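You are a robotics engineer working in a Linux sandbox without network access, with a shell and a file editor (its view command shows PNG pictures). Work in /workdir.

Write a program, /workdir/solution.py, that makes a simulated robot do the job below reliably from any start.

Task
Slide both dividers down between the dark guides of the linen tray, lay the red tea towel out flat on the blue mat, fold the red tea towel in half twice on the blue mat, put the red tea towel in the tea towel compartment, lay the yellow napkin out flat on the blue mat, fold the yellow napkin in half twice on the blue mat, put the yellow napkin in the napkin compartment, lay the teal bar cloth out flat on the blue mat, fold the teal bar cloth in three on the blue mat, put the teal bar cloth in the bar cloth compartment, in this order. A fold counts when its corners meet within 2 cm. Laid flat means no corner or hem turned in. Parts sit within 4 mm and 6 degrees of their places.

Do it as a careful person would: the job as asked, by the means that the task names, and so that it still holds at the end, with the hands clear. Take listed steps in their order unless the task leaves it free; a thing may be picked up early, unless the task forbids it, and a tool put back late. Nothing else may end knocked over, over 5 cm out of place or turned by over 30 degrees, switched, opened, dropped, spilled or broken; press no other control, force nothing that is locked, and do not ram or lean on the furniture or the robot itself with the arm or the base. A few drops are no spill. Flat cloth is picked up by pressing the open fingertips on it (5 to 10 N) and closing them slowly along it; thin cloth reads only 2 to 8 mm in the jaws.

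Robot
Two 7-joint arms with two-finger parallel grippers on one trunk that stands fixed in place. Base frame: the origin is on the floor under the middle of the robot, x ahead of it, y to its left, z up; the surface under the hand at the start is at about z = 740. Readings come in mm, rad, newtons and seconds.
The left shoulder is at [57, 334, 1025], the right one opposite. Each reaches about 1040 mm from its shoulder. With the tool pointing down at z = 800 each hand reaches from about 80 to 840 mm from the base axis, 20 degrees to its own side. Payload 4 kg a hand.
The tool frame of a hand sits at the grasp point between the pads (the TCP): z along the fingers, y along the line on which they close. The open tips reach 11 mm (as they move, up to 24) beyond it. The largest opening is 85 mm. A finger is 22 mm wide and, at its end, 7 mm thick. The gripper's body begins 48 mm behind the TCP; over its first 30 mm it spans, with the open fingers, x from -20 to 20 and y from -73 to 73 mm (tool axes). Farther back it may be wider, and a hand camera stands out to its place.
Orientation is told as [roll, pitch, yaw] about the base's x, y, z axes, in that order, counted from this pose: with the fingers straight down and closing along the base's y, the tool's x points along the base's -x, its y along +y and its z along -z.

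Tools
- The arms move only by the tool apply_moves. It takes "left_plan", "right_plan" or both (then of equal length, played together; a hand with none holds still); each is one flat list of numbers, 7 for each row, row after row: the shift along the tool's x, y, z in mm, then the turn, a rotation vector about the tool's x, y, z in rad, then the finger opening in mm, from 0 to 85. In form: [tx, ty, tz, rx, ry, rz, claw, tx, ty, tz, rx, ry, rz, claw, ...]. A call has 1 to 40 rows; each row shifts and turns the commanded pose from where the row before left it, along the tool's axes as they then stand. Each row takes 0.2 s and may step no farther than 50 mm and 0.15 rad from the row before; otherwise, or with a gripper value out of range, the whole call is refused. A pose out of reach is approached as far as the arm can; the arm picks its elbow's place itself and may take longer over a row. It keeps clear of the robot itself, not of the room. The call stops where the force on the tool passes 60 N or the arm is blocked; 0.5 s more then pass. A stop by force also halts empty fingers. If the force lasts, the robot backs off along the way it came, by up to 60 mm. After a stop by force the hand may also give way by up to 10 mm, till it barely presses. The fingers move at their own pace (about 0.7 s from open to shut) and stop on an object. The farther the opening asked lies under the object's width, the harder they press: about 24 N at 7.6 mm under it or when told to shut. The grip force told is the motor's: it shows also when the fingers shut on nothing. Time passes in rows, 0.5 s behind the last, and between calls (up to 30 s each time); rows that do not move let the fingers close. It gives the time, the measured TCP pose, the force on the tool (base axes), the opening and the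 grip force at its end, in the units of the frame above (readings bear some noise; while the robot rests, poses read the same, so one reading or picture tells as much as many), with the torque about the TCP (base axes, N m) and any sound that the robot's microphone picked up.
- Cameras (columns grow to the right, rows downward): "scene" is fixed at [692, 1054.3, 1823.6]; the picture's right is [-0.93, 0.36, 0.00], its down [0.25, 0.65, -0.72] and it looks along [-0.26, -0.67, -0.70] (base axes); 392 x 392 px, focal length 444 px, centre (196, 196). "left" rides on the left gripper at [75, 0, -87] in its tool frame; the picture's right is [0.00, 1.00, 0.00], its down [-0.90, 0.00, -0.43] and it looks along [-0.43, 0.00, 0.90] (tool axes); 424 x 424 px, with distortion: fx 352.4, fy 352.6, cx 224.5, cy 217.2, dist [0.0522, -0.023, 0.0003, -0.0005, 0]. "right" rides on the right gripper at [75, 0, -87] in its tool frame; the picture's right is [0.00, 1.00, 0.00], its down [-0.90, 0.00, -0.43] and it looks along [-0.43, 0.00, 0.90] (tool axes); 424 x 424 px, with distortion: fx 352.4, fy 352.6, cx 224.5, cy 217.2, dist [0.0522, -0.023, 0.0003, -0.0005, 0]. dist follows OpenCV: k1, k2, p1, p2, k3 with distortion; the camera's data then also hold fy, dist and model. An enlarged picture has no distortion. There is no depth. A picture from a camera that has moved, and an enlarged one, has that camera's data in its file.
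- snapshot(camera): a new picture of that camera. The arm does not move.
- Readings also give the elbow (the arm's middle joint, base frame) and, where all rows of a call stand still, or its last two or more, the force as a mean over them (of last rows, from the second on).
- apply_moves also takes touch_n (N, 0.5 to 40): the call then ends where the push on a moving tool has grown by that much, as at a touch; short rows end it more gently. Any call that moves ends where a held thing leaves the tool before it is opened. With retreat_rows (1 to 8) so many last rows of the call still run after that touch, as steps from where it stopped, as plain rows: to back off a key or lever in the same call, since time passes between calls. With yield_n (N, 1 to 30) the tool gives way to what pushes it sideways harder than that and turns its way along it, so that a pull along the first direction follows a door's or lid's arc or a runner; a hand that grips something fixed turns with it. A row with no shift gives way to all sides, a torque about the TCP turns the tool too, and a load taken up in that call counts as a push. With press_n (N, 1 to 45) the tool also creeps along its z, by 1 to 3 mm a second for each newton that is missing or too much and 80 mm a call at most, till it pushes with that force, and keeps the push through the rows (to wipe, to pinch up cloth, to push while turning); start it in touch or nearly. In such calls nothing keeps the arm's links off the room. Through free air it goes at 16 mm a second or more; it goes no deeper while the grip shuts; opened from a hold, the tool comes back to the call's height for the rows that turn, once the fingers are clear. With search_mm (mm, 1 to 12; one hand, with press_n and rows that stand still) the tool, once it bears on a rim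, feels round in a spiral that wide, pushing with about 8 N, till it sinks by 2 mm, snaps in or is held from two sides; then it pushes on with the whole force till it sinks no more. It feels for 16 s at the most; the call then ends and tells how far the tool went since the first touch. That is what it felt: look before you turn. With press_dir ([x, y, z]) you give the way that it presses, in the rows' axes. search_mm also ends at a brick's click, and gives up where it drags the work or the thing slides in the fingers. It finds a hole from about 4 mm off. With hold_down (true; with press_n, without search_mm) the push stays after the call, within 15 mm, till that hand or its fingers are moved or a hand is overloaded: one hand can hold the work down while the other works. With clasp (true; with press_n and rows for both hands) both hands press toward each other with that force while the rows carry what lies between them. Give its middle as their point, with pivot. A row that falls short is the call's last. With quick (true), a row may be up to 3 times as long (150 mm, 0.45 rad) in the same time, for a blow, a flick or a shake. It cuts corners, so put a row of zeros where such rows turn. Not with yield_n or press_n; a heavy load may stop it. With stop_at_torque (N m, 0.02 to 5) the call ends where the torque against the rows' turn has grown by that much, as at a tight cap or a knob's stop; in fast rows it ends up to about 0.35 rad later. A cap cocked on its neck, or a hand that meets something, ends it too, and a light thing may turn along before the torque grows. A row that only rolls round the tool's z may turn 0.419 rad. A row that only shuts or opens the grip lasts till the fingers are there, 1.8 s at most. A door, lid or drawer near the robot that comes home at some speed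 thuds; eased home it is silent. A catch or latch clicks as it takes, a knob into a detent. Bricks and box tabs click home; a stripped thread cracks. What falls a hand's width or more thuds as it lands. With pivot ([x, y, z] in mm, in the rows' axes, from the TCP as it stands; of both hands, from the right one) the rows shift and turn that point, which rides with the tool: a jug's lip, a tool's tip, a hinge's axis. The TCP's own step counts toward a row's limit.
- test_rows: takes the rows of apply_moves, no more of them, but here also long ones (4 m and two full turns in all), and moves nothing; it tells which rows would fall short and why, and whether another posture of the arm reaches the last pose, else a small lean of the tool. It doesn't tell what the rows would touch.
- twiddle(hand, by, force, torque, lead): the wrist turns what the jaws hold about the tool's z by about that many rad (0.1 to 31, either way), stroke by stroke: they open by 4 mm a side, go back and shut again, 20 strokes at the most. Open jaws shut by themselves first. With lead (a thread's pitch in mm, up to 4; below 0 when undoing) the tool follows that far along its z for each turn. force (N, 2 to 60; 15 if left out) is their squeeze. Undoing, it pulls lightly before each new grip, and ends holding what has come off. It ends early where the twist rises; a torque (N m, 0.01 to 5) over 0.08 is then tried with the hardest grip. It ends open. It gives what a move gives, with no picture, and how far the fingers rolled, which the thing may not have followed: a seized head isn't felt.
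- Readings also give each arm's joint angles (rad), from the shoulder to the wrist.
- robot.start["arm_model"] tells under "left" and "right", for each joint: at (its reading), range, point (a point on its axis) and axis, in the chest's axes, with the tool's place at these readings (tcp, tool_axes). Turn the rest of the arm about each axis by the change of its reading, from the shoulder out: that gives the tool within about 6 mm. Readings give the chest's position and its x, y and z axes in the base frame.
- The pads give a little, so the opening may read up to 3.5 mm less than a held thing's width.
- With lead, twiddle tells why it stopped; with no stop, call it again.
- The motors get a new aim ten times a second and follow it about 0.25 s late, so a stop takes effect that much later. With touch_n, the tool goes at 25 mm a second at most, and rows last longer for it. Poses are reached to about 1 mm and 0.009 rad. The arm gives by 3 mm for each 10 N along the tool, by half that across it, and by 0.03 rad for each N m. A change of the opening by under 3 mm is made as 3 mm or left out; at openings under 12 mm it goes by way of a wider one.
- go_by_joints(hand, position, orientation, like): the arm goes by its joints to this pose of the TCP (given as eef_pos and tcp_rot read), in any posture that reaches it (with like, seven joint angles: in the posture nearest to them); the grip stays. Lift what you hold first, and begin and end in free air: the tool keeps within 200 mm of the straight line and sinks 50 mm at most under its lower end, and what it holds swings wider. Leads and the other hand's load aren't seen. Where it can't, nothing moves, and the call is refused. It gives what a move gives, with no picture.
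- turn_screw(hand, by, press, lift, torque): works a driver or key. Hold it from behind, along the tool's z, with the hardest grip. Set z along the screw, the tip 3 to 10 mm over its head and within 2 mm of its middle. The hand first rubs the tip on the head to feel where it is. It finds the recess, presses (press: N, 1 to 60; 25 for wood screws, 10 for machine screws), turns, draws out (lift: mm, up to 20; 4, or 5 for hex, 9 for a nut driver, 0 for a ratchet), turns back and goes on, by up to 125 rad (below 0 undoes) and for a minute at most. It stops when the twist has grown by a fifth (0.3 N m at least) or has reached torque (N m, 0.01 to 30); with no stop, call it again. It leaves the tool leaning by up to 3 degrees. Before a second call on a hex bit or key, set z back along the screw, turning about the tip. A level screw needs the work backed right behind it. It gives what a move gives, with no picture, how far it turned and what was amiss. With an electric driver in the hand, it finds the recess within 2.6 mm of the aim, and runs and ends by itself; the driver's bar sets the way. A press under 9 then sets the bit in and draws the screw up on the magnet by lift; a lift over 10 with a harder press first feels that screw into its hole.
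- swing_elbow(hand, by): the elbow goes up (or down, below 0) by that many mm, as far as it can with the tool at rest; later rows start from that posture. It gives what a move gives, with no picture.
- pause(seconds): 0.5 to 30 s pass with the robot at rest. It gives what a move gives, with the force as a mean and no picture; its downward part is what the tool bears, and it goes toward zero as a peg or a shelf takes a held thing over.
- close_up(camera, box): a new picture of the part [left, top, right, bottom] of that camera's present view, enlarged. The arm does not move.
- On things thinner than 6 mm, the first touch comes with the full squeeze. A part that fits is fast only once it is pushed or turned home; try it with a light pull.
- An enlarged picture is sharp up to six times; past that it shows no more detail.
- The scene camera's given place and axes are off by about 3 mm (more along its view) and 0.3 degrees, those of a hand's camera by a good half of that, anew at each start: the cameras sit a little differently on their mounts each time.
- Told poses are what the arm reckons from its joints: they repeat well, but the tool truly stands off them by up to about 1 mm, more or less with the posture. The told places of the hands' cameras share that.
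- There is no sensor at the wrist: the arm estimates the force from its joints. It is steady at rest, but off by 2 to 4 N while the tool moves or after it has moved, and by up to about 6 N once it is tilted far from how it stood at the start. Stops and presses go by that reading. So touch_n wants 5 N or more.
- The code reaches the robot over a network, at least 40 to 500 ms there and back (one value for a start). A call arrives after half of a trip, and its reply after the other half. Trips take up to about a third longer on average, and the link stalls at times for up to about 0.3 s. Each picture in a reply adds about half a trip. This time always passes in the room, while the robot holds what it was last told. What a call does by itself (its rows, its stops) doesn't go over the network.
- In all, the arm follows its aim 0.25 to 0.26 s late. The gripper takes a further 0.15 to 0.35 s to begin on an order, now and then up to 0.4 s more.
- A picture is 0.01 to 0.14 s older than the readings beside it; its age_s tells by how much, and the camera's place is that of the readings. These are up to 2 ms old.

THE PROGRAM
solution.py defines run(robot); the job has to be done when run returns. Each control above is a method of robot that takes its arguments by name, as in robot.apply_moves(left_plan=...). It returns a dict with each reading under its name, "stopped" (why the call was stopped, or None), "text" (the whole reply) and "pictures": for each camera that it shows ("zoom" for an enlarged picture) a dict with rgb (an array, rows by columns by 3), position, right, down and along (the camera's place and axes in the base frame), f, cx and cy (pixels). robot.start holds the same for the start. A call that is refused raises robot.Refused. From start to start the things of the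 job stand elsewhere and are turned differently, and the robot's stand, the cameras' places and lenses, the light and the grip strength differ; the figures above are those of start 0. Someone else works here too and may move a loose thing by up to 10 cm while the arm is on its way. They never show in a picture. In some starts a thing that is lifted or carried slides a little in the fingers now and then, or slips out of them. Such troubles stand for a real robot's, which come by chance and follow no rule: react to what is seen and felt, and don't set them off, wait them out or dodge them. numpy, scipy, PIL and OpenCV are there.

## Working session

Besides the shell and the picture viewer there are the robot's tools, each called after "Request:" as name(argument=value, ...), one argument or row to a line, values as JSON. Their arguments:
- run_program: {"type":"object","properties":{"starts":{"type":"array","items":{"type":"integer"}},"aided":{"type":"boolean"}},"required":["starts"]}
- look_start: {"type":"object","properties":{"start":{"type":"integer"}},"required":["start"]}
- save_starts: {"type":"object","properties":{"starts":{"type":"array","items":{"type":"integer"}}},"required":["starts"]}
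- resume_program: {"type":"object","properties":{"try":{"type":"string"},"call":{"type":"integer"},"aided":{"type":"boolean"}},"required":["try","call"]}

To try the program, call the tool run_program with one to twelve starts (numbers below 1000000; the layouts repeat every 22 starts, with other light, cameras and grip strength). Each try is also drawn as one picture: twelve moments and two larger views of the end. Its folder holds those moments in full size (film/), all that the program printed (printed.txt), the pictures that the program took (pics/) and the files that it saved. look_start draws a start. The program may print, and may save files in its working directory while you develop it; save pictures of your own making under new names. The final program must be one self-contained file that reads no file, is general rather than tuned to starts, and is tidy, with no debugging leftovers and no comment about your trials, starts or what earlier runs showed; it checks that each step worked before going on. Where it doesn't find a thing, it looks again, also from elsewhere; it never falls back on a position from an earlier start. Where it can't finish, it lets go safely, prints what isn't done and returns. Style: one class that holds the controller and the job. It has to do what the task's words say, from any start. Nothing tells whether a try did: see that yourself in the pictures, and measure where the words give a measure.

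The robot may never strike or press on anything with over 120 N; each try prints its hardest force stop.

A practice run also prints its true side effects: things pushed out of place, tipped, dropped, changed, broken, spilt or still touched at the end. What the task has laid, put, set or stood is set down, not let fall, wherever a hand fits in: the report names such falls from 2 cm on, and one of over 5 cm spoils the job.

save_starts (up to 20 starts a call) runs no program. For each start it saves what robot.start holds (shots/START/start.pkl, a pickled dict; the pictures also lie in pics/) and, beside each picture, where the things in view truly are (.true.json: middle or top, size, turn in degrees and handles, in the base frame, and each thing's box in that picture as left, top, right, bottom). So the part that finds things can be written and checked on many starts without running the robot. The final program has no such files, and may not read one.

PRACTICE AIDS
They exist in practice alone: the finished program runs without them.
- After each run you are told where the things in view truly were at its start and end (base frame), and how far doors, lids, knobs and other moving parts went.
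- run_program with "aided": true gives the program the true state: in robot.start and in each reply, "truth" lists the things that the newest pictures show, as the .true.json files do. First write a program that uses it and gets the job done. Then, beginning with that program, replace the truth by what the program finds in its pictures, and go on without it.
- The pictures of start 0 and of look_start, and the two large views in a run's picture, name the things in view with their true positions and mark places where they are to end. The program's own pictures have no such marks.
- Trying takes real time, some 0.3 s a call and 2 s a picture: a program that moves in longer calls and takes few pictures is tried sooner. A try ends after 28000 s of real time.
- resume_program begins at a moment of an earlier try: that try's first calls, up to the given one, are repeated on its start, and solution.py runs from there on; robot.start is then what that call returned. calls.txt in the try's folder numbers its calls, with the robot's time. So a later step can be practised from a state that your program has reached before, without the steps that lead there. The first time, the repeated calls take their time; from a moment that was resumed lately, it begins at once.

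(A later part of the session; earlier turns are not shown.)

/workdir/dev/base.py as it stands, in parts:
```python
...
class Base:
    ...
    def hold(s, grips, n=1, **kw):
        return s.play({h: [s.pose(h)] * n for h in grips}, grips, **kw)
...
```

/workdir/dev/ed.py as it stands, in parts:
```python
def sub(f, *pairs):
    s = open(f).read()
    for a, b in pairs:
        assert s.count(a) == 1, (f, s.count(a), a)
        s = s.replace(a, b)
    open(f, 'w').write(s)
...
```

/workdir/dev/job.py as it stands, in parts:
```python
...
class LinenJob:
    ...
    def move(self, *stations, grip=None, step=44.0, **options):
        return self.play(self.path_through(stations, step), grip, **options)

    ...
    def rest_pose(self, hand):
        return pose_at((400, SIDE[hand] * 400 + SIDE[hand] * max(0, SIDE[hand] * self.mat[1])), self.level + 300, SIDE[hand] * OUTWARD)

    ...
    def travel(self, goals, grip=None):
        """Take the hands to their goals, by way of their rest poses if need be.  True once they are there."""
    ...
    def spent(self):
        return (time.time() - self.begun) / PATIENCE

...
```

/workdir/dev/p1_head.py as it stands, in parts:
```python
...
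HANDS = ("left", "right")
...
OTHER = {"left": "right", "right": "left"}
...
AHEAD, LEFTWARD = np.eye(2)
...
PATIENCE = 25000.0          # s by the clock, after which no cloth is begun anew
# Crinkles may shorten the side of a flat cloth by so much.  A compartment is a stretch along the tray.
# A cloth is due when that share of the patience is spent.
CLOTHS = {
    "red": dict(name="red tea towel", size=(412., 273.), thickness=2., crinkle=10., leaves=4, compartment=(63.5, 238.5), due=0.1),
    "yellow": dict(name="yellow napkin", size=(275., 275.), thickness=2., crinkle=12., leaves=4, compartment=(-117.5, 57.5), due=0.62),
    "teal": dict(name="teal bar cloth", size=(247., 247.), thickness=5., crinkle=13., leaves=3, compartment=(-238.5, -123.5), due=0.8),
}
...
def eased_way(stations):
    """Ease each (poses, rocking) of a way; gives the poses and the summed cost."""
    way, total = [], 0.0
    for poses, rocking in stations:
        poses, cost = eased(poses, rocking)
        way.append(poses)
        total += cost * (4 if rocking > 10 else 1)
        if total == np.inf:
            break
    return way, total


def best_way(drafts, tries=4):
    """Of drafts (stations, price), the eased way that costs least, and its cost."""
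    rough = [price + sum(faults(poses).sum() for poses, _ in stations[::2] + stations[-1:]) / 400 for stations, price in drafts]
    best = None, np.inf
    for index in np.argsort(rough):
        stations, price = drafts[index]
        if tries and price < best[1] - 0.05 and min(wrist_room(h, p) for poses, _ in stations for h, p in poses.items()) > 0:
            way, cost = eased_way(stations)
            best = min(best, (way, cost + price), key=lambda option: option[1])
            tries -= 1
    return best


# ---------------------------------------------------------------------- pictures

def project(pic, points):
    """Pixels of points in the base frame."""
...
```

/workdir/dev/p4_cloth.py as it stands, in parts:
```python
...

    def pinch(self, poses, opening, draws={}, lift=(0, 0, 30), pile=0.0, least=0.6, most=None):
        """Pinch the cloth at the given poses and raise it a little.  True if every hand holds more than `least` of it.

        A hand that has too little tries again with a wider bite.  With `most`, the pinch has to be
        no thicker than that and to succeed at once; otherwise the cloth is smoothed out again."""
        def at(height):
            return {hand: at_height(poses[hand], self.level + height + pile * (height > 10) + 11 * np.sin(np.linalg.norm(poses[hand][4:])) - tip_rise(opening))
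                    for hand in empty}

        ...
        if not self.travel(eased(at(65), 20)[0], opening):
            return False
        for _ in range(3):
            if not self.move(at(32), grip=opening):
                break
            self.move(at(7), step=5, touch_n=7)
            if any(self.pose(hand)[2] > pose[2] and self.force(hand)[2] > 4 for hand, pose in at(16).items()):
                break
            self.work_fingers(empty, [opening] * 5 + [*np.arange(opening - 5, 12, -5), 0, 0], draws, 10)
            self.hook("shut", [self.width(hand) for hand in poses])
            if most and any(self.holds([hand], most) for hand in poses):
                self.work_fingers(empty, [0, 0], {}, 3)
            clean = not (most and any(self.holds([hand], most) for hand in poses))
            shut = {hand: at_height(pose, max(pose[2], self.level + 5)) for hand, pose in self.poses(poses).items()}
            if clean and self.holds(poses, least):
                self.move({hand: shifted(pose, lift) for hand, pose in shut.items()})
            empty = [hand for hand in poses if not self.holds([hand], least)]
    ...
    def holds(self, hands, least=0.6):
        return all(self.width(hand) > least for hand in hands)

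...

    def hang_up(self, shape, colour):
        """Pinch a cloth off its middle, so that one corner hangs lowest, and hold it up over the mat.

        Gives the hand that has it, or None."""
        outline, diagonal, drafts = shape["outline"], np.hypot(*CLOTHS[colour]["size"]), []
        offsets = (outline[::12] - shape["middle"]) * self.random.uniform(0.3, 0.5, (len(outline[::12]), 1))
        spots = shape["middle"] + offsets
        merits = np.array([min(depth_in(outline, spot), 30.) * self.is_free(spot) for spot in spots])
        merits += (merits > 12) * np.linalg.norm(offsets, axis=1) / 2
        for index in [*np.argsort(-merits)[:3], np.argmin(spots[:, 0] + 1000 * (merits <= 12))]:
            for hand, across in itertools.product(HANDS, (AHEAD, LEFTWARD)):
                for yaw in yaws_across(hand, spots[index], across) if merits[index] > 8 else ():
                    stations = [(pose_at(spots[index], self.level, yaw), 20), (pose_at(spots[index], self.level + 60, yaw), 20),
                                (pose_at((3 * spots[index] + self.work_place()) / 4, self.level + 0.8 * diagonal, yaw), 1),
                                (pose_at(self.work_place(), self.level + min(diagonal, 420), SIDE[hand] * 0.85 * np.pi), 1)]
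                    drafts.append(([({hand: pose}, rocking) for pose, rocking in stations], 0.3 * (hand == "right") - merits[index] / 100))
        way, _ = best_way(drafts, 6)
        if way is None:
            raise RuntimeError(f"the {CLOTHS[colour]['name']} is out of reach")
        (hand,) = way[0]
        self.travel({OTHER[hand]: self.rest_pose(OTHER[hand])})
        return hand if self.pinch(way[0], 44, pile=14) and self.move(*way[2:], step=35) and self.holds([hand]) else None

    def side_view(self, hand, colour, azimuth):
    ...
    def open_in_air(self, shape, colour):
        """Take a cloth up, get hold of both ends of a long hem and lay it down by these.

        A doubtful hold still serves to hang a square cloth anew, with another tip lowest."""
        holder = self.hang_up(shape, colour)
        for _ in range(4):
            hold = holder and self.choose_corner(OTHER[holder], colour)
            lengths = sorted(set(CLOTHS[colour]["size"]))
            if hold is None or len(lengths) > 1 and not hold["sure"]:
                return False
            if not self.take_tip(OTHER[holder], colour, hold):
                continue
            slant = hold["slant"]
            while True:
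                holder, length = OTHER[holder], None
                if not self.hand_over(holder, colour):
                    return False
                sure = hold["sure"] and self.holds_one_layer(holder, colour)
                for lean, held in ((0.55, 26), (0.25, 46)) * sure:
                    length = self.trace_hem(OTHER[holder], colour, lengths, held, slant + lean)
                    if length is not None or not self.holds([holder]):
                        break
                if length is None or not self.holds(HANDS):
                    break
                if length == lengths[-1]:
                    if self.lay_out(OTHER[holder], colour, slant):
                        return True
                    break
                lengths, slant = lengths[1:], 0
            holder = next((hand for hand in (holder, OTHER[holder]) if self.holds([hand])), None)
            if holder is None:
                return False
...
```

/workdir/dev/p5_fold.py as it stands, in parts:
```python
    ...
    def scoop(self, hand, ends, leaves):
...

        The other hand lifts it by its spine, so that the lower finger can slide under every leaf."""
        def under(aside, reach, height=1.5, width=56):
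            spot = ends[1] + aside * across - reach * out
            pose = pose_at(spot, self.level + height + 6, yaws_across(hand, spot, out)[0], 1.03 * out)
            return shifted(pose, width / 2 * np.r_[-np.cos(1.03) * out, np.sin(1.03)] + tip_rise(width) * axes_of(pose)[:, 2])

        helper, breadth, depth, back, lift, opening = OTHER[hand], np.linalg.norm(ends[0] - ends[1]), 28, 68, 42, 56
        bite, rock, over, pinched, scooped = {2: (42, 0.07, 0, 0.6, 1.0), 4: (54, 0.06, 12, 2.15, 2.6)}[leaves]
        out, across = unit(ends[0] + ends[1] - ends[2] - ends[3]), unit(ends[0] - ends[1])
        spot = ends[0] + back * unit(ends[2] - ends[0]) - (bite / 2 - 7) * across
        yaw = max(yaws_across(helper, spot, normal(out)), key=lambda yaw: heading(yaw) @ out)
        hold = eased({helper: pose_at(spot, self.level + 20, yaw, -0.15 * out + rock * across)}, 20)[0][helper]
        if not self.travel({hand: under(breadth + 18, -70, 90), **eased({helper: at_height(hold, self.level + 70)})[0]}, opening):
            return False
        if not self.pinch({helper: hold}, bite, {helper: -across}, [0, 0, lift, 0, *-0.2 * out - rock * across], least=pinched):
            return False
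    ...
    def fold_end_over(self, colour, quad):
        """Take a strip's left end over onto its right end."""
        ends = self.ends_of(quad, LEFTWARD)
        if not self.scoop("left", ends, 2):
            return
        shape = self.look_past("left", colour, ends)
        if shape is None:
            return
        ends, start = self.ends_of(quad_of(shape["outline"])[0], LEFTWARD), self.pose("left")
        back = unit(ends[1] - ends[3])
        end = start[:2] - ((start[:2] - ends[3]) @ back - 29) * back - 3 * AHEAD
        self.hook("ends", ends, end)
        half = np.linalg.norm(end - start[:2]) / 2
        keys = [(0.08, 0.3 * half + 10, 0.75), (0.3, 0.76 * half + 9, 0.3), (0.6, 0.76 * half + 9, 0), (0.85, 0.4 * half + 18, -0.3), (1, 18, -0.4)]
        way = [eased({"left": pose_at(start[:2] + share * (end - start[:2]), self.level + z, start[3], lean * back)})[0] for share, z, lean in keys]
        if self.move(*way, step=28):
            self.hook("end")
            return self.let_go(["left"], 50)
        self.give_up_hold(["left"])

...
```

```bash
cd /workdir; grep -n -A22 "RES stage red 1" runs/078_start177/log.txt | cut -c1-250 | head -40; cat dev/m3.py
```

```text
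420:[287   738 2215] RES stage red 1 (0.5, 758.0, [[374, -225, 745], [377, -220, 743], [377, 192, 743], [375, 193, 745]]) pairs [6. 6. 2. 2.] spread 418.0
421-[287   738 2215] > fold_end_over red [[ 373.56  192.31]
422- [ 373.56 -222.11]
423- [ 506.18 -218.82]
424- [ 507.71  190.15]]
425-[287   738 2215] > scoop left [[ 507.71  190.15]
426- [ 373.56  192.31]
427- [ 506.18 -218.82]
428- [ 373.56 -222.11]] 2
429-[288   744 2221]     . apply 18  l[526 262 873] w56.1 F[-2.9  0.  -0.6] j[-0.2  0.9  0.4  1.6 -1.1  1.5  1.1] r[496 119 837] w55.5 F[ 0.7 -1.3  0.8] j[ 0.5  0.9 -0.4  1.1  0.2  1.1 -2.4]
430-[288   744 2221] > pinch {right: [493.46 122.38 762.    -4.71   0.07  -0.15]} 42 {right: [-1.    0.02]} [0, 0, 42, 0, -0.07, -0.20]
431-[289   745 2223]     . apply 3  l[526 262 873] w56.1 F[-2.2 -0.4  0.3] j[-0.2  0.9  0.4  1.6 -1.1  1.5  1.1] r[494 119 830] w41.7 F[0.1 1.  0.2] j[ 0.5  0.9 -0.4  1.1  0.2  1.  -2.4]
432-[290   746 2224]     . apply 1  r[495 118 798] w41.7 F[ 0.8  1.3 -1.2] j[ 0.5  1.  -0.4  1.2  0.2  1.  -2.4]
433-[291   748 2227]     . apply 6 {'touch_n': 7} r[495 119 773] w41.7 F[-0.1  1.1  0.8] j[ 0.5  1.  -0.4  1.2  0.2  0.9 -2.4] M[-0.39  0.05  0.13] R[  68. -148.] G0.1
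434-[292   751 2245]     . apply 12 {'press_n': 10} r[478 121 769] w9.6 F[ 2.7 -0.1 10.7] j[ 0.6  1.  -0.4  1.2  0.2  0.9 -2.5] M[-0.37  0.35  0.07] R[  68. -152.] G28.1
435-[292   751 2245] RES shut [9.60]
436-[293   752 2253]     . apply 2  r[473 114 804] w9.6 F[-0.7  0.3 -0.3] j[ 0.4  0.9 -0.5  1.5  0.1  0.6 -2.4]
437-[293   752 2253] RES pinched [9.60]
438-[293   752 2253] < pinch True
439-[294   754 2261]     . apply 6  l[526 164 783] w56.1 F[-2.   2.2 -1.1] j[-0.   1.1  0.3  1.7 -1.3  1.3  1.2]
440-[295   756 2271]     . apply 6  l[456 166 784] w56.1 F[-4.1 -0.4  0.2] j[-0.1  1.   0.2  2.  -1.3  1.3  1.5]
441-[296   757 2276]     . apply 3  r[474 115 770] w9.6 F[ 1.9 -1.1  4.5] j[ 0.4  0.9 -0.4  1.5  0.1  0.5 -2.4]
442-[297   759 2283]     . apply 4 {'press_n': 5} r[474 115 770] w9.6 F[ 1.9 -1.1  4.6] j[ 0.4  0.9 -0.4  1.5  0.1  0.5 -2.4] M[-0.01  0.22  0.12] R[   0. -353.] G28.5
import glob, re, numpy as np
def P(l): return np.array(eval(re.search(r'\[\[.*?\]\]', l[l.index('(0.'):]).group()), float)
for f in sorted(glob.glob('/workdir/runs/07[4578]_*/log.txt')):
    run = f.split('/')[3]; s1 = None
    for l in open(f):
        if re.search(r'RES stage (red|yellow) 1', l):
            s1 = P(l); col = l.split('stage ')[1].split()[0]; hi = sorted(np.argsort(s1[:, 1])[2:], key=lambda k: s1[k, 2]); out = []
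        elif s1 is None: continue
        elif 'RES pinched' in l: out.append('p' + l.split('pinched ')[1].strip())
        elif 'RES shut' in l: out.append('s' + l.split('shut ')[1].strip())
        elif 'PK 0 scoop' in l or 'RES ends' in l:
            q = P(l); out.append((l.split('scoop ')[1].split()[0] if 'PK' in l else 'ends') + ' ' + '/'.join('%d,%d,%d' % tuple(q[k] - s1[k]) for k in hi))
            if 'ends' in l:
                if col == 'red' or abs((q - s1)[hi[0], 0] - (q - s1)[hi[1], 0]) > 9: print(run[:3], run[9:], col[0], ' '.join(out))
                s1 = None
```

```bash
cd /workdir; cat > dev/m5.py <<'E'
import glob, re, numpy as np
def P(l): return np.array(eval(re.search(r'\[\[.*?\]\]', l[l.index('(0.'):]).group()), float)
rows = []
for f in sorted(glob.glob('/workdir/runs/07[0-8]_*/log.txt')):
    run = f.split('/')[3]; s1 = None; cur = None
    for l in open(f):
        if re.search(r'RES stage (red|yellow) 1', l) and cur is None:
            s1 = P(l); cur = dict(run=run, col=l.split('stage ')[1][0], s1=s1, shut=[], pin=[])
        elif cur is None: continue
        elif '> pinch {right' in l and 'pose' not in cur:
            cur['pose'] = np.array(re.search(r'right: \[(.*?)\]', l).group(1).split(), float); cur['bite'] = l.split('} ')[1].split()[0]
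        elif "'press_n': 10" in l and 'pose' in cur and 'tcp' not in cur:
            m = re.search(r'r\[(.*?)\] w([\d.]+) F\[(.*?)\].*M\[(.*?)\].*G([\d.]+)', l); cur['tcp'] = np.array(m.group(1).split(), float); cur['w'] = float(m.group(2)); cur['G'] = float(m.group(5)); cur['F'] = m.group(3)
        elif 'RES pinched' in l: cur['pin'].append(l.split('pinched ')[1].strip())
        elif 'RES ends' in l: cur['ends'] = P(l)
        elif 'RES stage' in l:
            if 'tcp' in cur:
                cur['s2'] = P(l); rows.append(cur)
            cur = None
for r in sorted(rows, key=lambda r: (r['col'], r['w'])):
    s1 = r['s1']; o = np.argsort(s1[:, 1]); lo = sorted(o[:2], key=lambda k: s1[k, 2]); hi = sorted(o[2:], key=lambda k: s1[k, 2])
    y = r['pose'][1]; 
    def hemx(a, b): return np.interp(y, [s1[a, 1], s1[b, 1]], [s1[a, 0], s1[b, 0]])
    inner = r['pose'][0] - float(r['bite']) / 2
    s2 = r['s2']; sp = np.linalg.norm(s2[:, None, :2] - s2[None, :, :2], axis=2).max()
    L = lo + hi[::-1]
    print(r['run'][:3], r['run'][9:], r['col'], 'bite', r['bite'], 'w %.1f' % r['w'], r['pin'], 'G', r['G'], 'inner from hems %.0f %.0f' % (inner - hemx(lo[0], hi[0]), inner - hemx(lo[1], hi[1])), 'from end %.0f' % (s1[hi, 1].mean() - y), 'z', r['tcp'][2], 'F', r['F'], '| s2 %d' % sp, ' '.join('%3d,%3d' % tuple((s2[k] - s2[L[0]])[:2]) for k in L[1:]))
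E
python3 dev/m5.py
```

```text
Traceback (most recent call last):
  File "/workdir/dev/m5.py", line 13, in <module>
    m = re.search(r'r\[(.*?)\] w([\d.]+) F\[(.*?)\].*M\[(.*?)\].*G([\d.]+)', l); cur['tcp'] = np.array(m.group(1).split(), float); cur['w'] = float(m.group(2)); cur['G'] = float(m.group(5)); cur['F'] = m.group(3)
                                                                                                       ^^^^^^^
AttributeError: 'NoneType' object has no attribute 'group'
```

```bash
cd /workdir; sed -i "s/elif \"'press_n': 10\" in l and 'pose' in cur and 'tcp' not in cur:/elif \"'press_n': 10\" in l and 'pose' in cur and 'tcp' not in cur and ' G' in l and ' r[' in l:/" dev/m5.py; python3 dev/m5.py
```

```text
076 149 r bite 42 w 2.0 ['[2.00]'] G 41.0 inner from hems 93 92 from end 71 z 768.0 F  3.1 -1.9 10.6 | s2 33  29, 13  -3,  7  -4, 11
075 140 r bite 42 w 2.5 ['[2.50]'] G 15.1 inner from hems 96 98 from end 70 z 769.0 F  1.2 -1.2  8.9 | s2 10  -3, -2  -7, -2  -8,  6
076 153 r bite 42 w 2.6 ['[2.60]'] G 13.9 inner from hems 91 95 from end 66 z 768.0 F  1.3  0.  10.5 | s2 9  -2, -6  -8, -5  -7,  0
076 146 r bite 42 w 2.7 ['[2.30]'] G 22.7 inner from hems 94 98 from end 68 z 768.0 F  0.  -2.3 11.1 | s2 10  -2, -4  -9,  0 -10,  2
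077 163 r bite 42 w 2.8 ['[2.80]'] G 12.5 inner from hems 92 96 from end 68 z 767.0 F 0.4 4.2 9.4 | s2 15  -5, -1 -15, -1 -15,  4
078 175 r bite 42 w 2.9 ['[2.90]'] G 37.4 inner from hems 89 91 from end 68 z 768.0 F  4.1 -1.8 10.5 | s2 17 -10,  3 -16, -8 -17,  2
077 165 r bite 42 w 3.2 ['[2.40]'] G 15.3 inner from hems 91 94 from end 73 z 769.0 F  1.8 -1.5  9.6 | s2 15  -3,  1  -9,  3 -13,  9
075 132 r bite 42 w 3.5 ['[3.20]'] G 40.7 inner from hems 96 98 from end 71 z 767.0 F  2.7 -0.9  9.6 | s2 11  -3,  3  -6, -8  -9, -1
076 149 r bite 42 w 3.6 ['[2.90]'] G 14.9 inner from hems 93 97 from end 69 z 768.0 F  4.9 -2.3 12.3 | s2 6  -3, -6  -5, -2  -4, -2
078 170 r bite 42 w 3.6 ['[3.20]'] G 8.8 inner from hems 91 93 from end 70 z 768.0 F 3.7 0.1 9.5 | s2 12   2,  2  -8, -5  -4,  6
075 133 r bite 42 w 3.9 ['[3.90]'] G 21.6 inner from hems 92 97 from end 72 z 768.0 F  2.  -1.3  8.5 | s2 36 -27,  3 -33,  0 -35, 10
078 175 r bite 42 w 4.0 ['[2.50]'] G 10.3 inner from hems 93 95 from end 70 z 768.0 F  1.4 -0.4  9.2 | s2 28  -5, -4   2, 12 -21, 19
076 151 r bite 42 w 4.4 ['[2.70]'] G 20.8 inner from hems 82 87 from end 71 z 768.0 F  2.2 -0.4 10.5 | s2 14  -4,  1  -5, -3   2, 10
075 138 r bite 42 w 5.3 ['[2.40]'] G 12.6 inner from hems 96 97 from end 69 z 770.0 F  0.  -1.  10.6 | s2 17   0,  5   9, -5  -4,  7
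077 158 r bite 42 w 8.1 ['[7.60]'] G 44.2 inner from hems 98 99 from end 67 z 769.0 F  2.4 -2.3  9.9 | s2 20  -3,  0  -1,  6 -13, 16
078 171 r bite 42 w 8.4 ['[7.90]'] G 30.0 inner from hems 96 96 from end 73 z 768.0 F  2.5 -1.5 10.  | s2 13  -1,-10  -3,-13  -7,-11
075 141 r bite 42 w 8.8 ['[8.80]'] G 37.1 inner from hems 86 94 from end 72 z 769.0 F 1.6 0.6 8.3 | s2 19  -4, -3  -7,  4 -14, 14
078 173 r bite 42 w 9.2 ['[8.10]'] G 24.6 inner from hems 97 101 from end 68 z 768.0 F  3.  -0.6 10.8 | s2 22  -3, -5  -7,  2 -18, 12
078 169 r bite 42 w 9.6 ['[2.90]'] G 24.7 inner from hems 95 97 from end 70 z 768.0 F 1.5 1.  9.9 | s2 8  -2, -3  -8, -4  -8, -2
078 177 r bite 42 w 9.6 ['[9.60]'] G 28.1 inner from hems 95 98 from end 70 z 769.0 F  2.7 -0.1 10.7 | s2 26  -3, -5  -6,  3 -22, 14
077 161 r bite 42 w 10.4 ['[10.00]'] G 21.6 inner from hems 96 99 from end 70 z 769.0 F  1.2 -0.8 10.8 | s2 25  -3, -2  -4,  4 -19, 17
076 152 y bite 42 w 1.5 ['[1.50]'] G 40.1 inner from hems 100 103 from end 68 z 768.0 F 1.1 1.2 9.  | s2 6   0,  0   0,  3  -2,  6
077 159 y bite 42 w 1.9 ['[1.90]'] G 32.3 inner from hems 101 85 from end 68 z 768.0 F  1.9  1.2 11.  | s2 23   0,  0  15,  8  -8,  9
078 186 y bite 42 w 1.9 ['[1.90]'] G 13.8 inner from hems 95 99 from end 71 z 768.0 F  2.5 -0.7 10.9 | s2 12  -1,  3  -2, -2  -3, 10
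076 145 y bite 42 w 2.0 ['[2.00]'] G 11.3 inner from hems 96 100 from end 71 z 768.0 F  2.5  0.8 11.1 | s2 15   0,  0  -4, -7  -2,  8
075 137 y bite 42 w 2.1 ['[2.10]'] G 13.5 inner from hems 99 100 from end 69 z 769.0 F  1.4 -1.1  8.6 | s2 15  -1,  3  -2, -3 -12,  9
075 133 y bite 42 w 2.3 ['[2.10]'] G 6.7 inner from hems 99 100 from end 67 z 768.0 F 2.2 0.  8.1 | s2 7   1,  2   0,  1   3,  7
076 150 y bite 42 w 2.3 ['[2.10]'] G 21.3 inner from hems 100 102 from end 67 z 768.0 F  2.9 -0.5 12.3 | s2 17  -1,  2  -2, -7  -9,  9
076 147 y bite 42 w 2.4 ['[2.40]'] G 6.1 inner from hems 94 97 from end 69 z 768.0 F  1.3 -0.6 10.5 | s2 15  -3,  7  -9, -7  -9,  7
077 157 y bite 42 w 2.4 ['[2.40]'] G 5.2 inner from hems 92 98 from end 68 z 768.0 F  0.5 -0.6 10.  | s2 18  -8,  6 -12, -6 -13, 12
077 159 y bite 42 w 2.4 ['[1.90]'] G 9.5 inner from hems 97 97 from end 67 z 768.0 F  1.6  1.2 11.6 | s2 128   0, -9  13,119 -22, 19
078 170 y bite 42 w 2.4 ['[2.00]'] G 21.9 inner from hems 96 97 from end 69 z 768.0 F 3.4 1.4 8.9 | s2 15  -3,  4   0,  5  -6, 14
075 137 y bite 42 w 2.7 ['[2.10]'] G 6.3 inner from hems 97 100 from end 67 z 769.0 F  0.3  0.  10.8 | s2 15  -1, -1  -8, -1  -9, 12
076 148 y bite 42 w 2.7 ['[2.00]'] G 8.8 inner from hems 95 94 from end 68 z 769.0 F  5.3  1.7 10.9 | s2 30  -6,  2   5,  1 -20, 18
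075 139 y bite 42 w 2.8 ['[2.10]'] G 10.8 inner from hems 89 96 from end 68 z 769.0 F  0.3 -0.1 11.3 | s2 25  -7,  7 -12,  6 -10, 23
078 174 y bite 42 w 2.8 ['[2.00]'] G 9.1 inner from hems 95 102 from end 58 z 768.0 F  1.4 -0.2 11.1 | s2 35 -24,  4 -34,  3 -30, 19
076 150 y bite 42 w 2.9 ['[2.10]'] G 8.7 inner from hems 95 97 from end 68 z 768.0 F  1.1 -1.2 10.9 | s2 12   2,  5  -1, -3  -2,  9
078 171 y bite 42 w 2.9 ['[2.40]'] G 5.5 inner from hems 97 101 from end 68 z 768.0 F  2.3 -1.1  9.5 | s2 14  -6,  8  -7, -6  -8,  8
078 182 y bite 42 w 2.9 ['[1.60]'] G 42.6 inner from hems 99 102 from end 69 z 769.0 F  2.  -0.8 10.5 | s2 15  -2,  2  -3,  3  -8, 13
076 148 y bite 42 w 3.1 ['[2.00]'] G 9.5 inner from hems 95 95 from end 68 z 769.0 F  5.5  1.7 11.3 | s2 21  -8,  4  -6, -1 -19, 10
076 152 y bite 42 w 3.2 ['[2.10]'] G 7.6 inner from hems 97 96 from end 67 z 768.0 F  0.1  0.2 13.6 | s2 27  -7, -7 -15, 19 -17, 16
076 154 y bite 42 w 3.2 ['[1.60]'] G 19.8 inner from hems 91 99 from end 73 z 768.0 F 3.3 0.6 7.8 | s2 12  -3, -2  -8, -9  -7,  3
076 155 y bite 42 w 3.6 ['[1.70]'] G 15.9 inner from hems 99 102 from end 64 z 768.0 F  1.9  0.3 11.4 | s2 20  -4,  2 -10,  2 -13, 16
077 162 y bite 42 w 3.6 ['[1.90]'] G 16.3 inner from hems 102 93 from end 67 z 768.0 F  1.9 -0.4 11.5 | s2 13   5,  7  -5, 11  -6, 12
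078 174 y bite 42 w 3.6 ['[2.00]'] G 10.7 inner from hems 94 96 from end 70 z 769.0 F  2.1  0.1 10.3 | s2 18  -9, 12  -2,  0  -6, 18
077 157 y bite 42 w 3.7 ['[2.40]'] G 8.2 inner from hems 100 102 from end 69 z 768.0 F  1.4 -0.5  9.4 | s2 12   0,  1  -4,  6  -5, 11
077 166 y bite 42 w 4.1 ['[1.50]'] G 22.1 inner from hems 102 98 from end 70 z 769.0 F  1.1  1.8 11.9 | s2 10   1,  6  -5,  9  -5,  9
078 182 y bite 42 w 6.4 ['[1.90]'] G 32.5 inner from hems 93 94 from end 64 z 769.0 F  3.6 -2.9 10.7 | s2 23  -3, -8  -5,  9 -23, -1
075 135 y bite 42 w 6.8 ['[1.40]'] G 7.7 inner from hems 97 102 from end 68 z 768.0 F  3.1  0.8 10.7 | s2 15  -7,  4  -4,  1  -7, 14
075 141 y bite 42 w 7.1 ['[2.00]'] G 7.6 inner from hems 97 100 from end 68 z 768.0 F 2.4 1.4 9.6 | s2 15  -2, -4   6, -6  -8,  0
078 168 y bite 42 w 7.2 ['[2.20]'] G 18.7 inner from hems 101 94 from end 67 z 768.0 F  3.3  0.4 10.6 | s2 12   1,  8  -9,  9  -8,  6
076 154 y bite 42 w 8.0 ['[0.00]', '[1.60]'] G 11.8 inner from hems 97 101 from end 67 z 768.0 F  3.5  0.  10.2 | s2 13  -3,  5  -3, -8  -5,  5
078 172 y bite 42 w 8.4 ['[0.00]', '[1.70]'] G 6.7 inner from hems 99 101 from end 71 z 768.0 F  2.2 -0.8  9.9 | s2 15  -1,  1   3,-14   1, -2
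078 182 y bite 42 w 8.8 ['[8.30]'] G 34.9 inner from hems 97 101 from end 69 z 769.0 F  4.1 -0.8  9.7 | s2 15  -1,  1 -13, -1 -13,  9
077 162 y bite 42 w 8.9 ['[7.20]'] G 39.7 inner from hems 97 101 from end 66 z 768.0 F  2.9 -1.  10.9 | s2 14  -6,  8 -12,  3  -9, 11
076 145 y bite 42 w 9.2 ['[8.80]'] G 29.2 inner from hems 101 94 from end 67 z 768.0 F 2.3 1.1 9.1 | s2 28   0,  5 -18, 22  -3,  3
076 145 y bite 42 w 9.7 ['[9.70]'] G 30.0 inner from hems 98 102 from end 72 z 768.0 F  4.3 -0.5 10.3 | s2 20  -4, -1   1,  6 -14, 15
076 147 y bite 42 w 10.0 ['[10.00]'] G 20.9 inner from hems 99 102 from end 68 z 768.0 F  1.6 -0.4 11.4 | s2 21  -9,  4  -9, -4 -19, 11
```

```bash
cd /workdir; python3 - <<'E'
import glob, re, collections
R = collections.defaultdict(list)
for f in sorted(glob.glob('/workdir/runs/0[5-7]*_*/log.txt')):
    L = [re.match(r'\[ *(\d+) +(\d+) +(\d+)\]', l) for l in open(f)]; L = [tuple(map(int, m.groups())) for m in L if m]
    if L and L[-1][1] > 100: 
        a = next(x for x in L if x[1] > 0)
        R[f.split('/')[3][:3]].append((L[-1][2] - a[2]) / max(L[-1][1] - a[1], 1))
for k, v in R.items(): print(k, len(v), ' '.join('%.1f' % x for x in v))
E
```

```text
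050 1 2.1
051 6 2.7 2.0 2.2 2.0 2.4 2.4
052 1 3.1
053 1 3.3
054 6 2.7 3.1 3.4 2.9 3.2 3.4
055 8 3.1 2.9 2.9 2.8 2.8 2.9 2.7 2.8
056 12 3.2 3.0 2.9 3.0 2.9 3.2 2.9 3.3 3.2 3.1 3.1 3.2
057 1 3.3
058 1 2.6
059 1 3.1
060 1 2.9
061 12 2.5 2.2 2.7 2.6 2.7 1.3 2.4 2.5 2.6 2.7 1.2 2.9
062 12 1.5 1.4 2.8 2.8 2.8 3.1 2.9 2.4 3.2 3.0 2.8 3.0
063 12 2.0 1.7 1.9 1.9 1.9 2.1 1.9 1.1 1.9 2.2 2.0 2.1
064 1 0.6
065 1 2.6
066 1 2.1
067 1 2.2
068 1 2.8
069 1 3.9
070 1 3.4
071 1 2.7
072 1 2.5
073 1 3.1
074 12 2.0 1.9 2.1 2.2 2.3 2.4 1.9 1.4 2.5 2.2 2.2 2.2
075 12 2.1 2.2 2.3 2.1 2.6 2.5 2.0 2.3 2.3 2.1 1.9 2.2
076 12 2.4 2.3 2.4 2.6 2.5 2.4 2.6 2.8 2.5 2.4 2.5 2.5
077 12 2.5 2.5 2.3 2.5 1.1 2.6 2.6 2.6 1.1 2.5 2.7 1.2
078 12 3.1 3.2 3.2 2.9 3.0 3.3 3.1 3.6 3.3 3.3 3.2 3.2
```

```bash
cd /workdir; cat dev/m4.py; python3 dev/m4.py | cut -c1-250
```

```text
from m1 import *
ims = []
for run in sorted(glob.glob('/workdir/runs/07[78]_*')):
    run = run.split('/')[3]; L = open(f'/workdir/runs/{run}/log.txt').read().split('\n')
    for i, l in enumerate(L):
        m = re.search(r'RES stage red (none|0) \((0\.\d+|1\.0)', l)
        if not m or float(m.group(2)) < 0.6: continue
        back = L[max(0, i - 70):i]
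        pk = [b for b in back if 'lay_out down' in b]
        if not pk or any('> lift_in_half' in b for b in back[back.index(pk[-1]):]): continue
        j = max(k for k in range(i) if '> lay_out' in L[k]); taut = [b.split('taut ')[1] for b in L[j:i] if 'RES taut' in b]
        k0 = max(k for k in range(i) if '> open_in_air' in L[k]); ntr = sum('< trace_hem' in b for b in L[k0:i])
        print(run[:3], run[9:], m.group(2), L[j].split('lay_out ')[1], 'traces', ntr, taut, pk[-1].split('down ')[1].split(' (')[0])
        if float(m.group(2)) < 0.95:
            n = int(pk[-1].split('PK ')[1].split()[0])
            d = [d for d in (pickle.load(open(f, 'rb')) for f in sorted(glob.glob(f'/workdir/runs/{run}/look*.pkl'))) if d['truth']['lies_open'] == float(m.group(2))][0]
            im = np.clip(ortho(run, d['shots'][1], d['shape']['middle'], (165, 232), 1.5) * 1.25, 0, 255).astype(np.uint8)[..., ::-1].copy()
            cv2.putText(im, f"{run[9:]} {m.group(2)} tracer {L[j].split('lay_out ')[1][0]}", (5, 14), 0, .5, (255, 255, 255), 1)
            ims.append(np.hstack([cv2.resize(cv2.imread(f'/workdir/runs/{run}/peek{n - 1:02d}.png'), (220, 220)), im[:220], cv2.resize(cv2.imread(f'/workdir/runs/{run}/peek{n:02d}.png'), (220, 220))]))
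ims += [ims[0] * 0] * (-len(ims) % 2)
cv2.imwrite('/tmp/m.png', np.vstack([np.hstack(ims[k:k + 2]) for k in range(0, len(ims), 2)]))
077 158 0.96 right red 0 traces 2 ['338.97', '346.80'] l w1.6 c0 [15, 13, -8] r w1.9 c3 [65, 6, -9]
077 158 0.9 left red 0 traces 2 ['346.67', '349.23'] l w1.9 c0 [35, 14, -22] r w1.9 c3 [30, 3, 3]
077 158 0.99 right red 0 traces 2 ['364.15', '367.82'] l w1.6 c3 [23, 0, -10] r w1.6 c0 [28, 4, -29]
077 161 0.99 right red 0 traces 2 ['367.23', '369.95'] l w1.6 c0 [19, -1, -5] r w2.0 c3 [39, 0, -9]
077 161 0.99 right red 0 traces 2 ['363.17', '368.95'] l w2.0 c1 [18, -1, -17] r w2.0 c2 [22, 0, -31]
077 163 0.99 right red 0 traces 2 ['369.30', '372.61'] l w1.6 c0 [25, 4, -16] r w2.0 c3 [27, 3, -15]
077 165 0.98 right red 0 traces 2 ['366.08', '374.10'] l w1.5 c0 [17, 0, -26] r w2.0 c3 [19, 0, -15]
077 165 0.98 left red 0.87 traces 1 ['329.76', '344.42'] l w1.5 c1 [13, -1, -21] r w1.5 c2 [13, -1, -18]
077 165 0.98 left red 0.65 traces 2 ['345.99', '353.39'] l w1.5 c1 [22, 0, -20] r w1.5 c2 [18, 0, -16]
078 169 1.0 right red 0 traces 2 ['371.33', '372.50'] l w1.6 c0 [17, 1, -12] r w1.6 c3 [32, 1, -17]
078 169 0.96 left red 0.99 traces 1 ['337.45', '352.20'] l w1.6 c0 [31, 9, -8] r w1.9 c3 [19, -1, 2]
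078 170 0.98 right red 0 traces 2 ['369.89', '372.61'] l w2.0 c1 [20, 0, -15] r w2.0 c2 [24, -7, -18]
078 171 0.99 right red 0 traces 2 ['365.25', '371.23'] l w1.7 c0 [13, 0, -11] r w1.7 c3 [23, 6, -39]
078 172 0.97 right red 0 traces 2 ['377.85', '382.32'] l w2.0 c1 [48, 3, -11] r w1.7 c2 [22, 0, -4]
078 173 0.98 right red 0 traces 2 ['344.23', '347.91'] l w1.7 c0 [19, 1, -13] r w2.0 c3 [49, -3, -13]
078 173 0.88 right red 0 traces 2 ['356.34', '369.31'] l w2.0 c3 [28, 19, -6] r w2.0 c0 [26, 5, -25]
078 175 0.99 right red 0 traces 2 ['368.28', '370.92'] l w1.4 c0 [18, 0, -21] r w1.4 c3 [22, 0, -19]
078 175 1.0 right red 0 traces 2 ['364.51', '370.22'] l w1.4 c1 [23, -1, -8] r w1.4 c2 [31, 4, -30]
078 175 0.64 right red 0.58 traces 1 ['365.41', '374.03'] l w1.4 c2 [19, 0, -2] r w2.2 c1 [-30, 102, 95]
078 177 0.9 right red 0 traces 2 ['353.02', '364.81'] l w1.5 c1 [46, 0, 2] r w2.1 c2 [32, -8, -27]
078 177 1.0 right red 0 traces 2 ['367.48', '370.09'] l w1.5 c2 [12, 0, -18] r w2.1 c1 [22, 0, -22]
078 177 0.98 right red 0 traces 2 ['367.61', '367.11'] l w1.5 c1 [29, 6, -7] r w2.1 c2 [29, 15, 13]
078 186 0.71 right red 0 traces 2 ['372.05', '379.56'] l w1.6 c0 [16, 0, -21] r w1.9 c3 [-23, 69, 66]
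078 186 0.97 right red 0 traces 2 ['355.00', '370.57'] l w1.6 c3 [29, -1, 2] r w1.9 c0 [32, 11, -45]
078 186 0.94 right red 0 traces 2 ['359.97', '370.80'] l w1.6 c1 [11, 12, -2] r w1.9 c2 [42, 2, -18]
078 189 0.97 left red 0.87 traces 1 ['343.64', '354.26'] l w1.9 c1 [37, 10, -5] r w1.5 c2 [15, -1, 21]
078 189 0.97 left red 0.93 traces 1 ['342.97', '348.10'] l w1.9 c1 [33, 2, -3] r w1.5 c2 [16, 0, 2]
078 189 0.94 right red 0 traces 2 ['355.87', '366.13'] l w1.9 c0 [27, 1, -11] r w1.9 c3 [26, 9, -14]
078 189 0.77 right red 0 traces 2 ['365.82', '372.09'] l w1.9 c0 [10, 1, -29] r w2.2 c3 [-4, 39, 53]
078 189 0.96 left red 0.79 traces 1 ['341.76', '350.06'] l w1.9 c3 [2, 0, -17] r w1.5 c0 [20, 0, -23]
```

```bash
cd /workdir; grep -h "RES meet" runs/07[78]_*/log.txt | awk '{for(i=1;i<=NF;i++) if($i=="meet") print $(i+2), $(i+1), $(i+4), $(i+6)}' | sort -k1,1 -k3,3n | awk '{printf "%s %s %s/%s; ", ($1!=p?"\n"$1":":""), substr($2,1,1), $3, $4; p=$1}'; echo; ls runs/078_start171; cat runs/078_start171/*.txt | grep -v "^\[" | tail -30 | cut -c1-400
```

```text
mat: r 2.6/9.0;  r 4.0/9.0;  r 5.3/13.0;  r 5.7/14.0;  y 10.4/16.0;  y 12.8/12.0;  y 13.0/13.0;  y 14.0/13.0;  y 14.0/14.0;  r 14.2/18.0;  y 14.2/23.0;  r 14.4/18.0;  r 14.6/13.0;  y 14.6/12.0;  r 14.7/12.0;  y 14.8/10.0;  y 16.5/15.0;  y 16.7/16.0;  y 16.9/36.0;  y 17.1/15.0;  y 18.1/14.0;  y 18.2/19.0;  y 18.8/18.0;  r 22.9/21.0;  r 24.3/21.0;  r 28.5/28.0; 
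tray: y 3.3/18.0;  r 5.6/11.0;  y 12.5/23.0;  y 12.6/21.0;  y 13.4/11.0;  y 15.0/14.0;  y 17.4/15.0;  r 19.5/20.0;  r 21.0/25.0;  y 21.0/21.0;  y 22.3/17.0;  r 27.2/24.0;  y 27.5/20.0;  y 29.8/32.0;  y 31.7/23.0;  y 35.6/15.0;  r 36.2/32.0;  y 41.3/30.0; 
calls.txt
film
film.png
log.txt
look059.pkl
look061.pkl
look064.pkl
look069.pkl
look087.pkl
look089.pkl
look092.pkl
look142.pkl
look144.pkl
meet066.pkl
meet071.pkl
meet077.pkl
meet094.pkl
meet100.pkl
peek01.png
peek02.png
peek03.png
peek04.png
peek05.png
peek06.png
peek07.png
peek08.png
peek09.png
peek10.png
peek11.png
peek12.png
pics
printed.txt
shot001_find_mat.pkl
shot002_find_mat.pkl
shot003_find_mat.pkl
shot004_find_mat.pkl
shot005_find_mat.pkl
shot006_find_mat.pkl
shot007_find_mat.pkl
shot008_find_mat.pkl
shot009_find_mat.pkl
shot010_find_mat.pkl
shot011_find_mat.pkl
shot012_.pkl
shot013_tray_at.pkl
shot014_tray_at.pkl
shot015_.pkl
shot016_tray_has_moved.pkl
shot017_fit_divider.pkl
shot018_fit_divider.pkl
shot019_fit_divider.pkl
shot020_fit_divider.pkl
shot021_fit_divider.pkl
shot022_take_divider.pkl
shot023_tray_has_moved.pkl
shot024_tray_has_moved.pkl
shot025_fit_divider.pkl
shot026_fit_divider.pkl
shot027_fit_divider.pkl
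shot028_fit_divider.pkl
shot029_take_divider.pkl
shot030_tray_has_moved.pkl
shot031_fit_divider.pkl
shot032_fit_divider.pkl
shot033_fit_divider.pkl
shot034_fit_divider.pkl
shot035_fit_divider.pkl
shot036_fit_divider.pkl
shot037_fit_divider.pkl
shot038_fit_divider.pkl
shot039_fit_divider.pkl
shot040_fit_divider.pkl
shot041_fit_divider.pkl
shot042_take_divider.pkl
shot043_tray_has_moved.pkl
shot044_tray_has_moved.pkl
shot045_fit_divider.pkl
shot046_fit_divider.pkl
shot047_fit_divider.pkl
shot048_fit_divider.pkl
shot049_fit_divider.pkl
shot050_take_divider.pkl
shot051_tray_has_moved.pkl
shot052_find_cloth.pkl
shot053_find_cloth.pkl
shot054_choose_corner.pkl
shot055_choose_corner.pkl
shot056_choose_corner.pkl
shot057_choose_corner.pkl
shot058_look_at_mat.pkl
shot059_look_at_mat.pkl
shot060_look_at_mat.pkl
shot061_look_at_mat.pkl
shot062_fold_end_over.pkl
shot063_look_at_mat.pkl
shot064_look_at_mat.pkl
shot065_corners_meet.pkl
shot066_corners_meet.pkl
shot067_tray_has_moved.pkl
shot068_look_at_mat.pkl
shot069_look_at_mat.pkl
shot070_corners_meet.pkl
shot071_corners_meet.pkl
shot072_tray_has_moved.pkl
shot073_carry.pkl
shot074_is_put_away.pkl
shot075_is_put_away.pkl
shot076_corners_meet.pkl
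shot077_corners_meet.pkl
shot078_find_cloth.pkl
shot079_find_cloth.pkl
shot080_choose_corner.pkl
shot081_choose_corner.pkl
shot082_choose_corner.pkl
shot083_choose_corner.pkl
shot084_choose_corner.pkl
shot085_choose_corner.pkl
shot086_look_at_mat.pkl
shot087_look_at_mat.pkl
shot088_look_at_mat.pkl
shot089_look_at_mat.pkl
shot090_fold_end_over.pkl
shot091_look_at_mat.pkl
shot092_look_at_mat.pkl
shot093_corners_meet.pkl
shot094_corners_meet.pkl
shot095_tray_has_moved.pkl
shot096_carry.pkl
shot097_is_put_away.pkl
shot098_is_put_away.pkl
shot099_corners_meet.pkl
shot100_corners_meet.pkl
shot101_find_cloth.pkl
shot102_find_cloth.pkl
shot103_find_cloth.pkl
shot104_choose_corner.pkl
shot105_choose_corner.pkl
shot106_choose_corner.pkl
shot107_choose_corner.pkl
shot108_choose_corner.pkl
shot109_choose_corner.pkl
shot110_choose_corner.pkl
shot111_choose_corner.pkl
shot112_choose_corner.pkl
shot113_choose_corner.pkl
shot114_choose_corner.pkl
shot115_choose_corner.pkl
shot116_choose_corner.pkl
shot117_choose_corner.pkl
shot118_choose_corner.pkl
shot119_choose_corner.pkl
shot120_choose_corner.pkl
shot121_choose_corner.pkl
shot122_choose_corner.pkl
shot123_choose_corner.pkl
shot124_choose_corner.pkl
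shot125_choose_corner.pkl
shot126_choose_corner.pkl
shot127_choose_corner.pkl
shot128_choose_corner.pkl
shot129_choose_corner.pkl
shot130_choose_corner.pkl
shot131_choose_corner.pkl
shot132_choose_corner.pkl
shot133_choose_corner.pkl
shot134_choose_corner.pkl
shot135_choose_corner.pkl
shot136_choose_corner.pkl
shot137_choose_corner.pkl
shot138_choose_corner.pkl
shot139_choose_corner.pkl
shot140_choose_corner.pkl
shot141_look_at_mat.pkl
shot142_look_at_mat.pkl
shot143_look_at_mat.pkl
shot144_look_at_mat.pkl
shot145_tray_has_moved.pkl
shot146_is_put_away.pkl
shot147_is_put_away.pkl
solution.py
state.pkl
view054.pkl
view055.pkl
view056.pkl
view057.pkl
view080.pkl
view081.pkl
view082.pkl
view083.pkl
view084.pkl
view085.pkl
view104.pkl
view105.pkl
view106.pkl
view107.pkl
view108.pkl
view109.pkl
view110.pkl
view111.pkl
view112.pkl
view113.pkl
view114.pkl
view115.pkl
view116.pkl
view117.pkl
view118.pkl
view119.pkl
view120.pkl
view121.pkl
view122.pkl
view123.pkl
view124.pkl
view125.pkl
view126.pkl
view127.pkl
view128.pkl
view129.pkl
view130.pkl
view131.pkl
view132.pkl
view133.pkl
view134.pkl
view135.pkl
view136.pkl
view137.pkl
view138.pkl
view139.pkl
view140.pkl
 [ 508.67 -177.73]
 [ 510.17   98.05]
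 [ 374.22  102.92]]
 [ 374.22  102.92]
 [ 508.67 -177.73]
 [ 372.91 -175.96]] 2
 [ 381.05 -180.7 ]
 [ 517.45 -163.27]
 [ 507.93  -35.81]] 0.00
 [ 381.05 -180.7 ]
 [ 517.45 -163.27]
 [ 507.93  -35.81]]
 [ 371.27  -40.46]
 [ 381.05 -180.7 ]
 [ 517.45 -163.27]]
 [ 381.05 -180.7 ]
 [ 507.93  -35.81]
 [ 371.27  -40.46]] 4
 [ 548.48 -524.22]
 [ 570.97 -383.59]
 [ 437.52 -362.74]] 0.00
 [ 284.98 -133.16]
 [ 529.16 -120.58]
 [ 524.23  121.2 ]]
 [ 450.59 -124.27]
 [ 533.19 -115.44]
 [ 523.82  124.33]]
 [ 450.59 -124.27]
 [ 533.19 -115.44]
 [ 523.82  124.33]]
```

```bash
cd /workdir; mkdir -p dev/bak079 && cp dev/p[0-9]_*.py dev/bak079/; cat dev/ed.py; cat > /tmp/e1.py <<'E'
import sys; sys.path.insert(0, '/workdir/dev')
from ed import *
sub('p1_head.py',
 ('''thickness=2., crinkle=10., leaves=4, compartment=(63.5, 238.5), due=0.1),''', '''thickness=2., crinkle=12.5, leaves=4, drift=-1., compartment=(63.5, 238.5), due=0.1),'''),
 ('''thickness=2., crinkle=12., leaves=4, compartment=(-117.5, 57.5), due=0.62),''', '''thickness=2., crinkle=12., leaves=4, drift=3., compartment=(-117.5, 57.5), due=0.62),'''),
 ('''# Crinkles may shorten the side of a flat cloth by so much.  A compartment is a stretch along the tray.
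# A cloth is due when that share of the patience is spent.''', '''# Crinkles may shorten the side of a flat cloth by so much.  The upper leaves drift toward the spine as they are
# folded over and carried.  A compartment is a stretch along the tray.  A cloth is due at that share of the patience.'''))
sub('p5_fold.py',
 ('''{2: (42, 0.07, 0, 0.6, 1.0), 4:''', '''{2: (47, 0.07, 0, 0.6, 1.0), 4:'''),
 ('''* back - 3 * AHEAD''', '''* back - CLOTHS[colour]["drift"] * AHEAD'''))
sub('p4_cloth.py',
 ('''    def pinch(self, poses, opening, draws={}, lift=(0, 0, 30), pile=0.0, least=0.6, most=None):''',
  '''    def pinch(self, poses, opening, draws=None, lift=(0, 0, 30), pile=0.0, least=0.6, most=None, force=10):'''),
 ('''0, 0], draws, 10)''', '''0, 0], draws or {}, force)'''),
 ('''    def hang_up(self, shape, colour):
        """Pinch a cloth off its middle, so that one corner hangs lowest, and hold it up over the mat.

        Gives the hand that has it, or None."""
''', '''    def plan_hang(self, shape, colour):
        """A way to pinch a cloth off its middle, so that one corner hangs lowest, and to hold it up over the mat."""
'''),
 ('''        (hand,) = way[0]
        self.travel({OTHER[hand]: self.rest_pose(OTHER[hand])})
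        return hand if self.pinch(way[0], 44, pile=14) and self.move(*way[2:], step=35) and self.holds([hand]) else None
''', '''        return way

    def hang_up(self, shape, colour):
        """Hold a cloth up over the mat.  Gives the hand that has it, or None.

        Of an oblong cloth that lies in layers, light and narrow pinches try for the top one: by that it falls open."""
        (width, depth), thickness = CLOTHS[colour]["size"], CLOTHS[colour]["thickness"]
        layered = width > depth and shape["area"] < 0.6 * width * depth
        for bite in self.bites(thickness) * layered + [dict(opening=44)]:
            way = self.plan_hang(shape, colour)
            (hand,) = way[0]
            self.travel({OTHER[hand]: self.rest_pose(OTHER[hand])})
            if self.pinch(way[0], pile=14, **bite):
                return hand if self.move(*way[2:], step=35) and self.holds([hand]) else None
        return None

    def bites(self, thickness):
        return [dict(opening=30, most=1.35 * thickness, force=6)] * 3
'''),
 ('''            if hold is None or len(lengths) > 1 and not hold["sure"]:''', '''            if hold is None or len(lengths) > 1 and not hold["sure"] or self.spent() > 1:'''),
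 ('''                if length is None or not self.holds(HANDS):
                    break''', '''                if length is None or not self.holds(HANDS) or self.spent() > 1:
                    break'''))
E
cd dev && python3 /tmp/e1.py && ./build.sh; cat t8.py | head -30
```

```text
def sub(f, *pairs):
    s = open(f).read()
    for a, b in pairs:
        assert s.count(a) == 1, (f, s.count(a), a)
        s = s.replace(a, b)
    open(f, 'w').write(s)
def between(f, a, b, new):
    s = open(f).read(); i = s.index(a); j = s.index(b, i)
    open(f, 'w').write(s[:i] + new + s[j:])
from fake import *
for mat in ([440, 10], [440, 210], [490, -140], [390, 10], [490, 210], [390, -140]):
  for dt in ([0, 0], [100, 0], [0, -100], [-100, 0]):
    c = Fake(mat); c.tray[:2] += dt; print(mat, dt); c.tray_has_moved = lambda: False; c.width = lambda h: max(c.grip[h], 3.5)
    c.shape_in = lambda *a: dict(middle=c.q.mean(0), outline=np.vstack([np.linspace(c.q[k], c.q[(k + 1) % 4], 100) for k in range(4)])); c.picture = lambda cam: None
    job.leaf_corners = lambda *a: []
    def close_up(hand, point, half):
        p = c.pose(hand); A = axes_of(p); eye = p[:3] + A @ CAMERA; d = (point - eye) @ A
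        uv = np.array([d[1], d @ [-.9, 0, -.43]]) / (d @ [-.43, 0, .9]) * 352
        if dt == [0, 0] and mat == [440, 10] or np.abs(uv).max() > 110: print('   view', p.round(2), (eye - point).round(), uv.round())
    c.close_up = close_up
    def rect(mid, sx, sy): return c.mat + mid + np.array([[-1, -1], [1, -1], [1, 1], [-1, 1]]) * [sx / 2, sy / 2]
    for colour, w, d in (('red', 412, 273), ('yellow', 275, 275)):
        c.q = rect([-20, -94 + w / 4], d / 2, w / 2); c.corners_meet(colour, c.q, 0); c.put_away(colour, c.q)
        c.corners_meet(colour, rect(c.compartment(colour) - c.mat + [0, 110 - w / 4], d / 2, w / 2), 0)
        c.worst = {k: v for k, v in c.worst.items() if v[0].max() > 5 or v[1] < .3 or v[3] < 8}; c.show(); c.worst = {}
```

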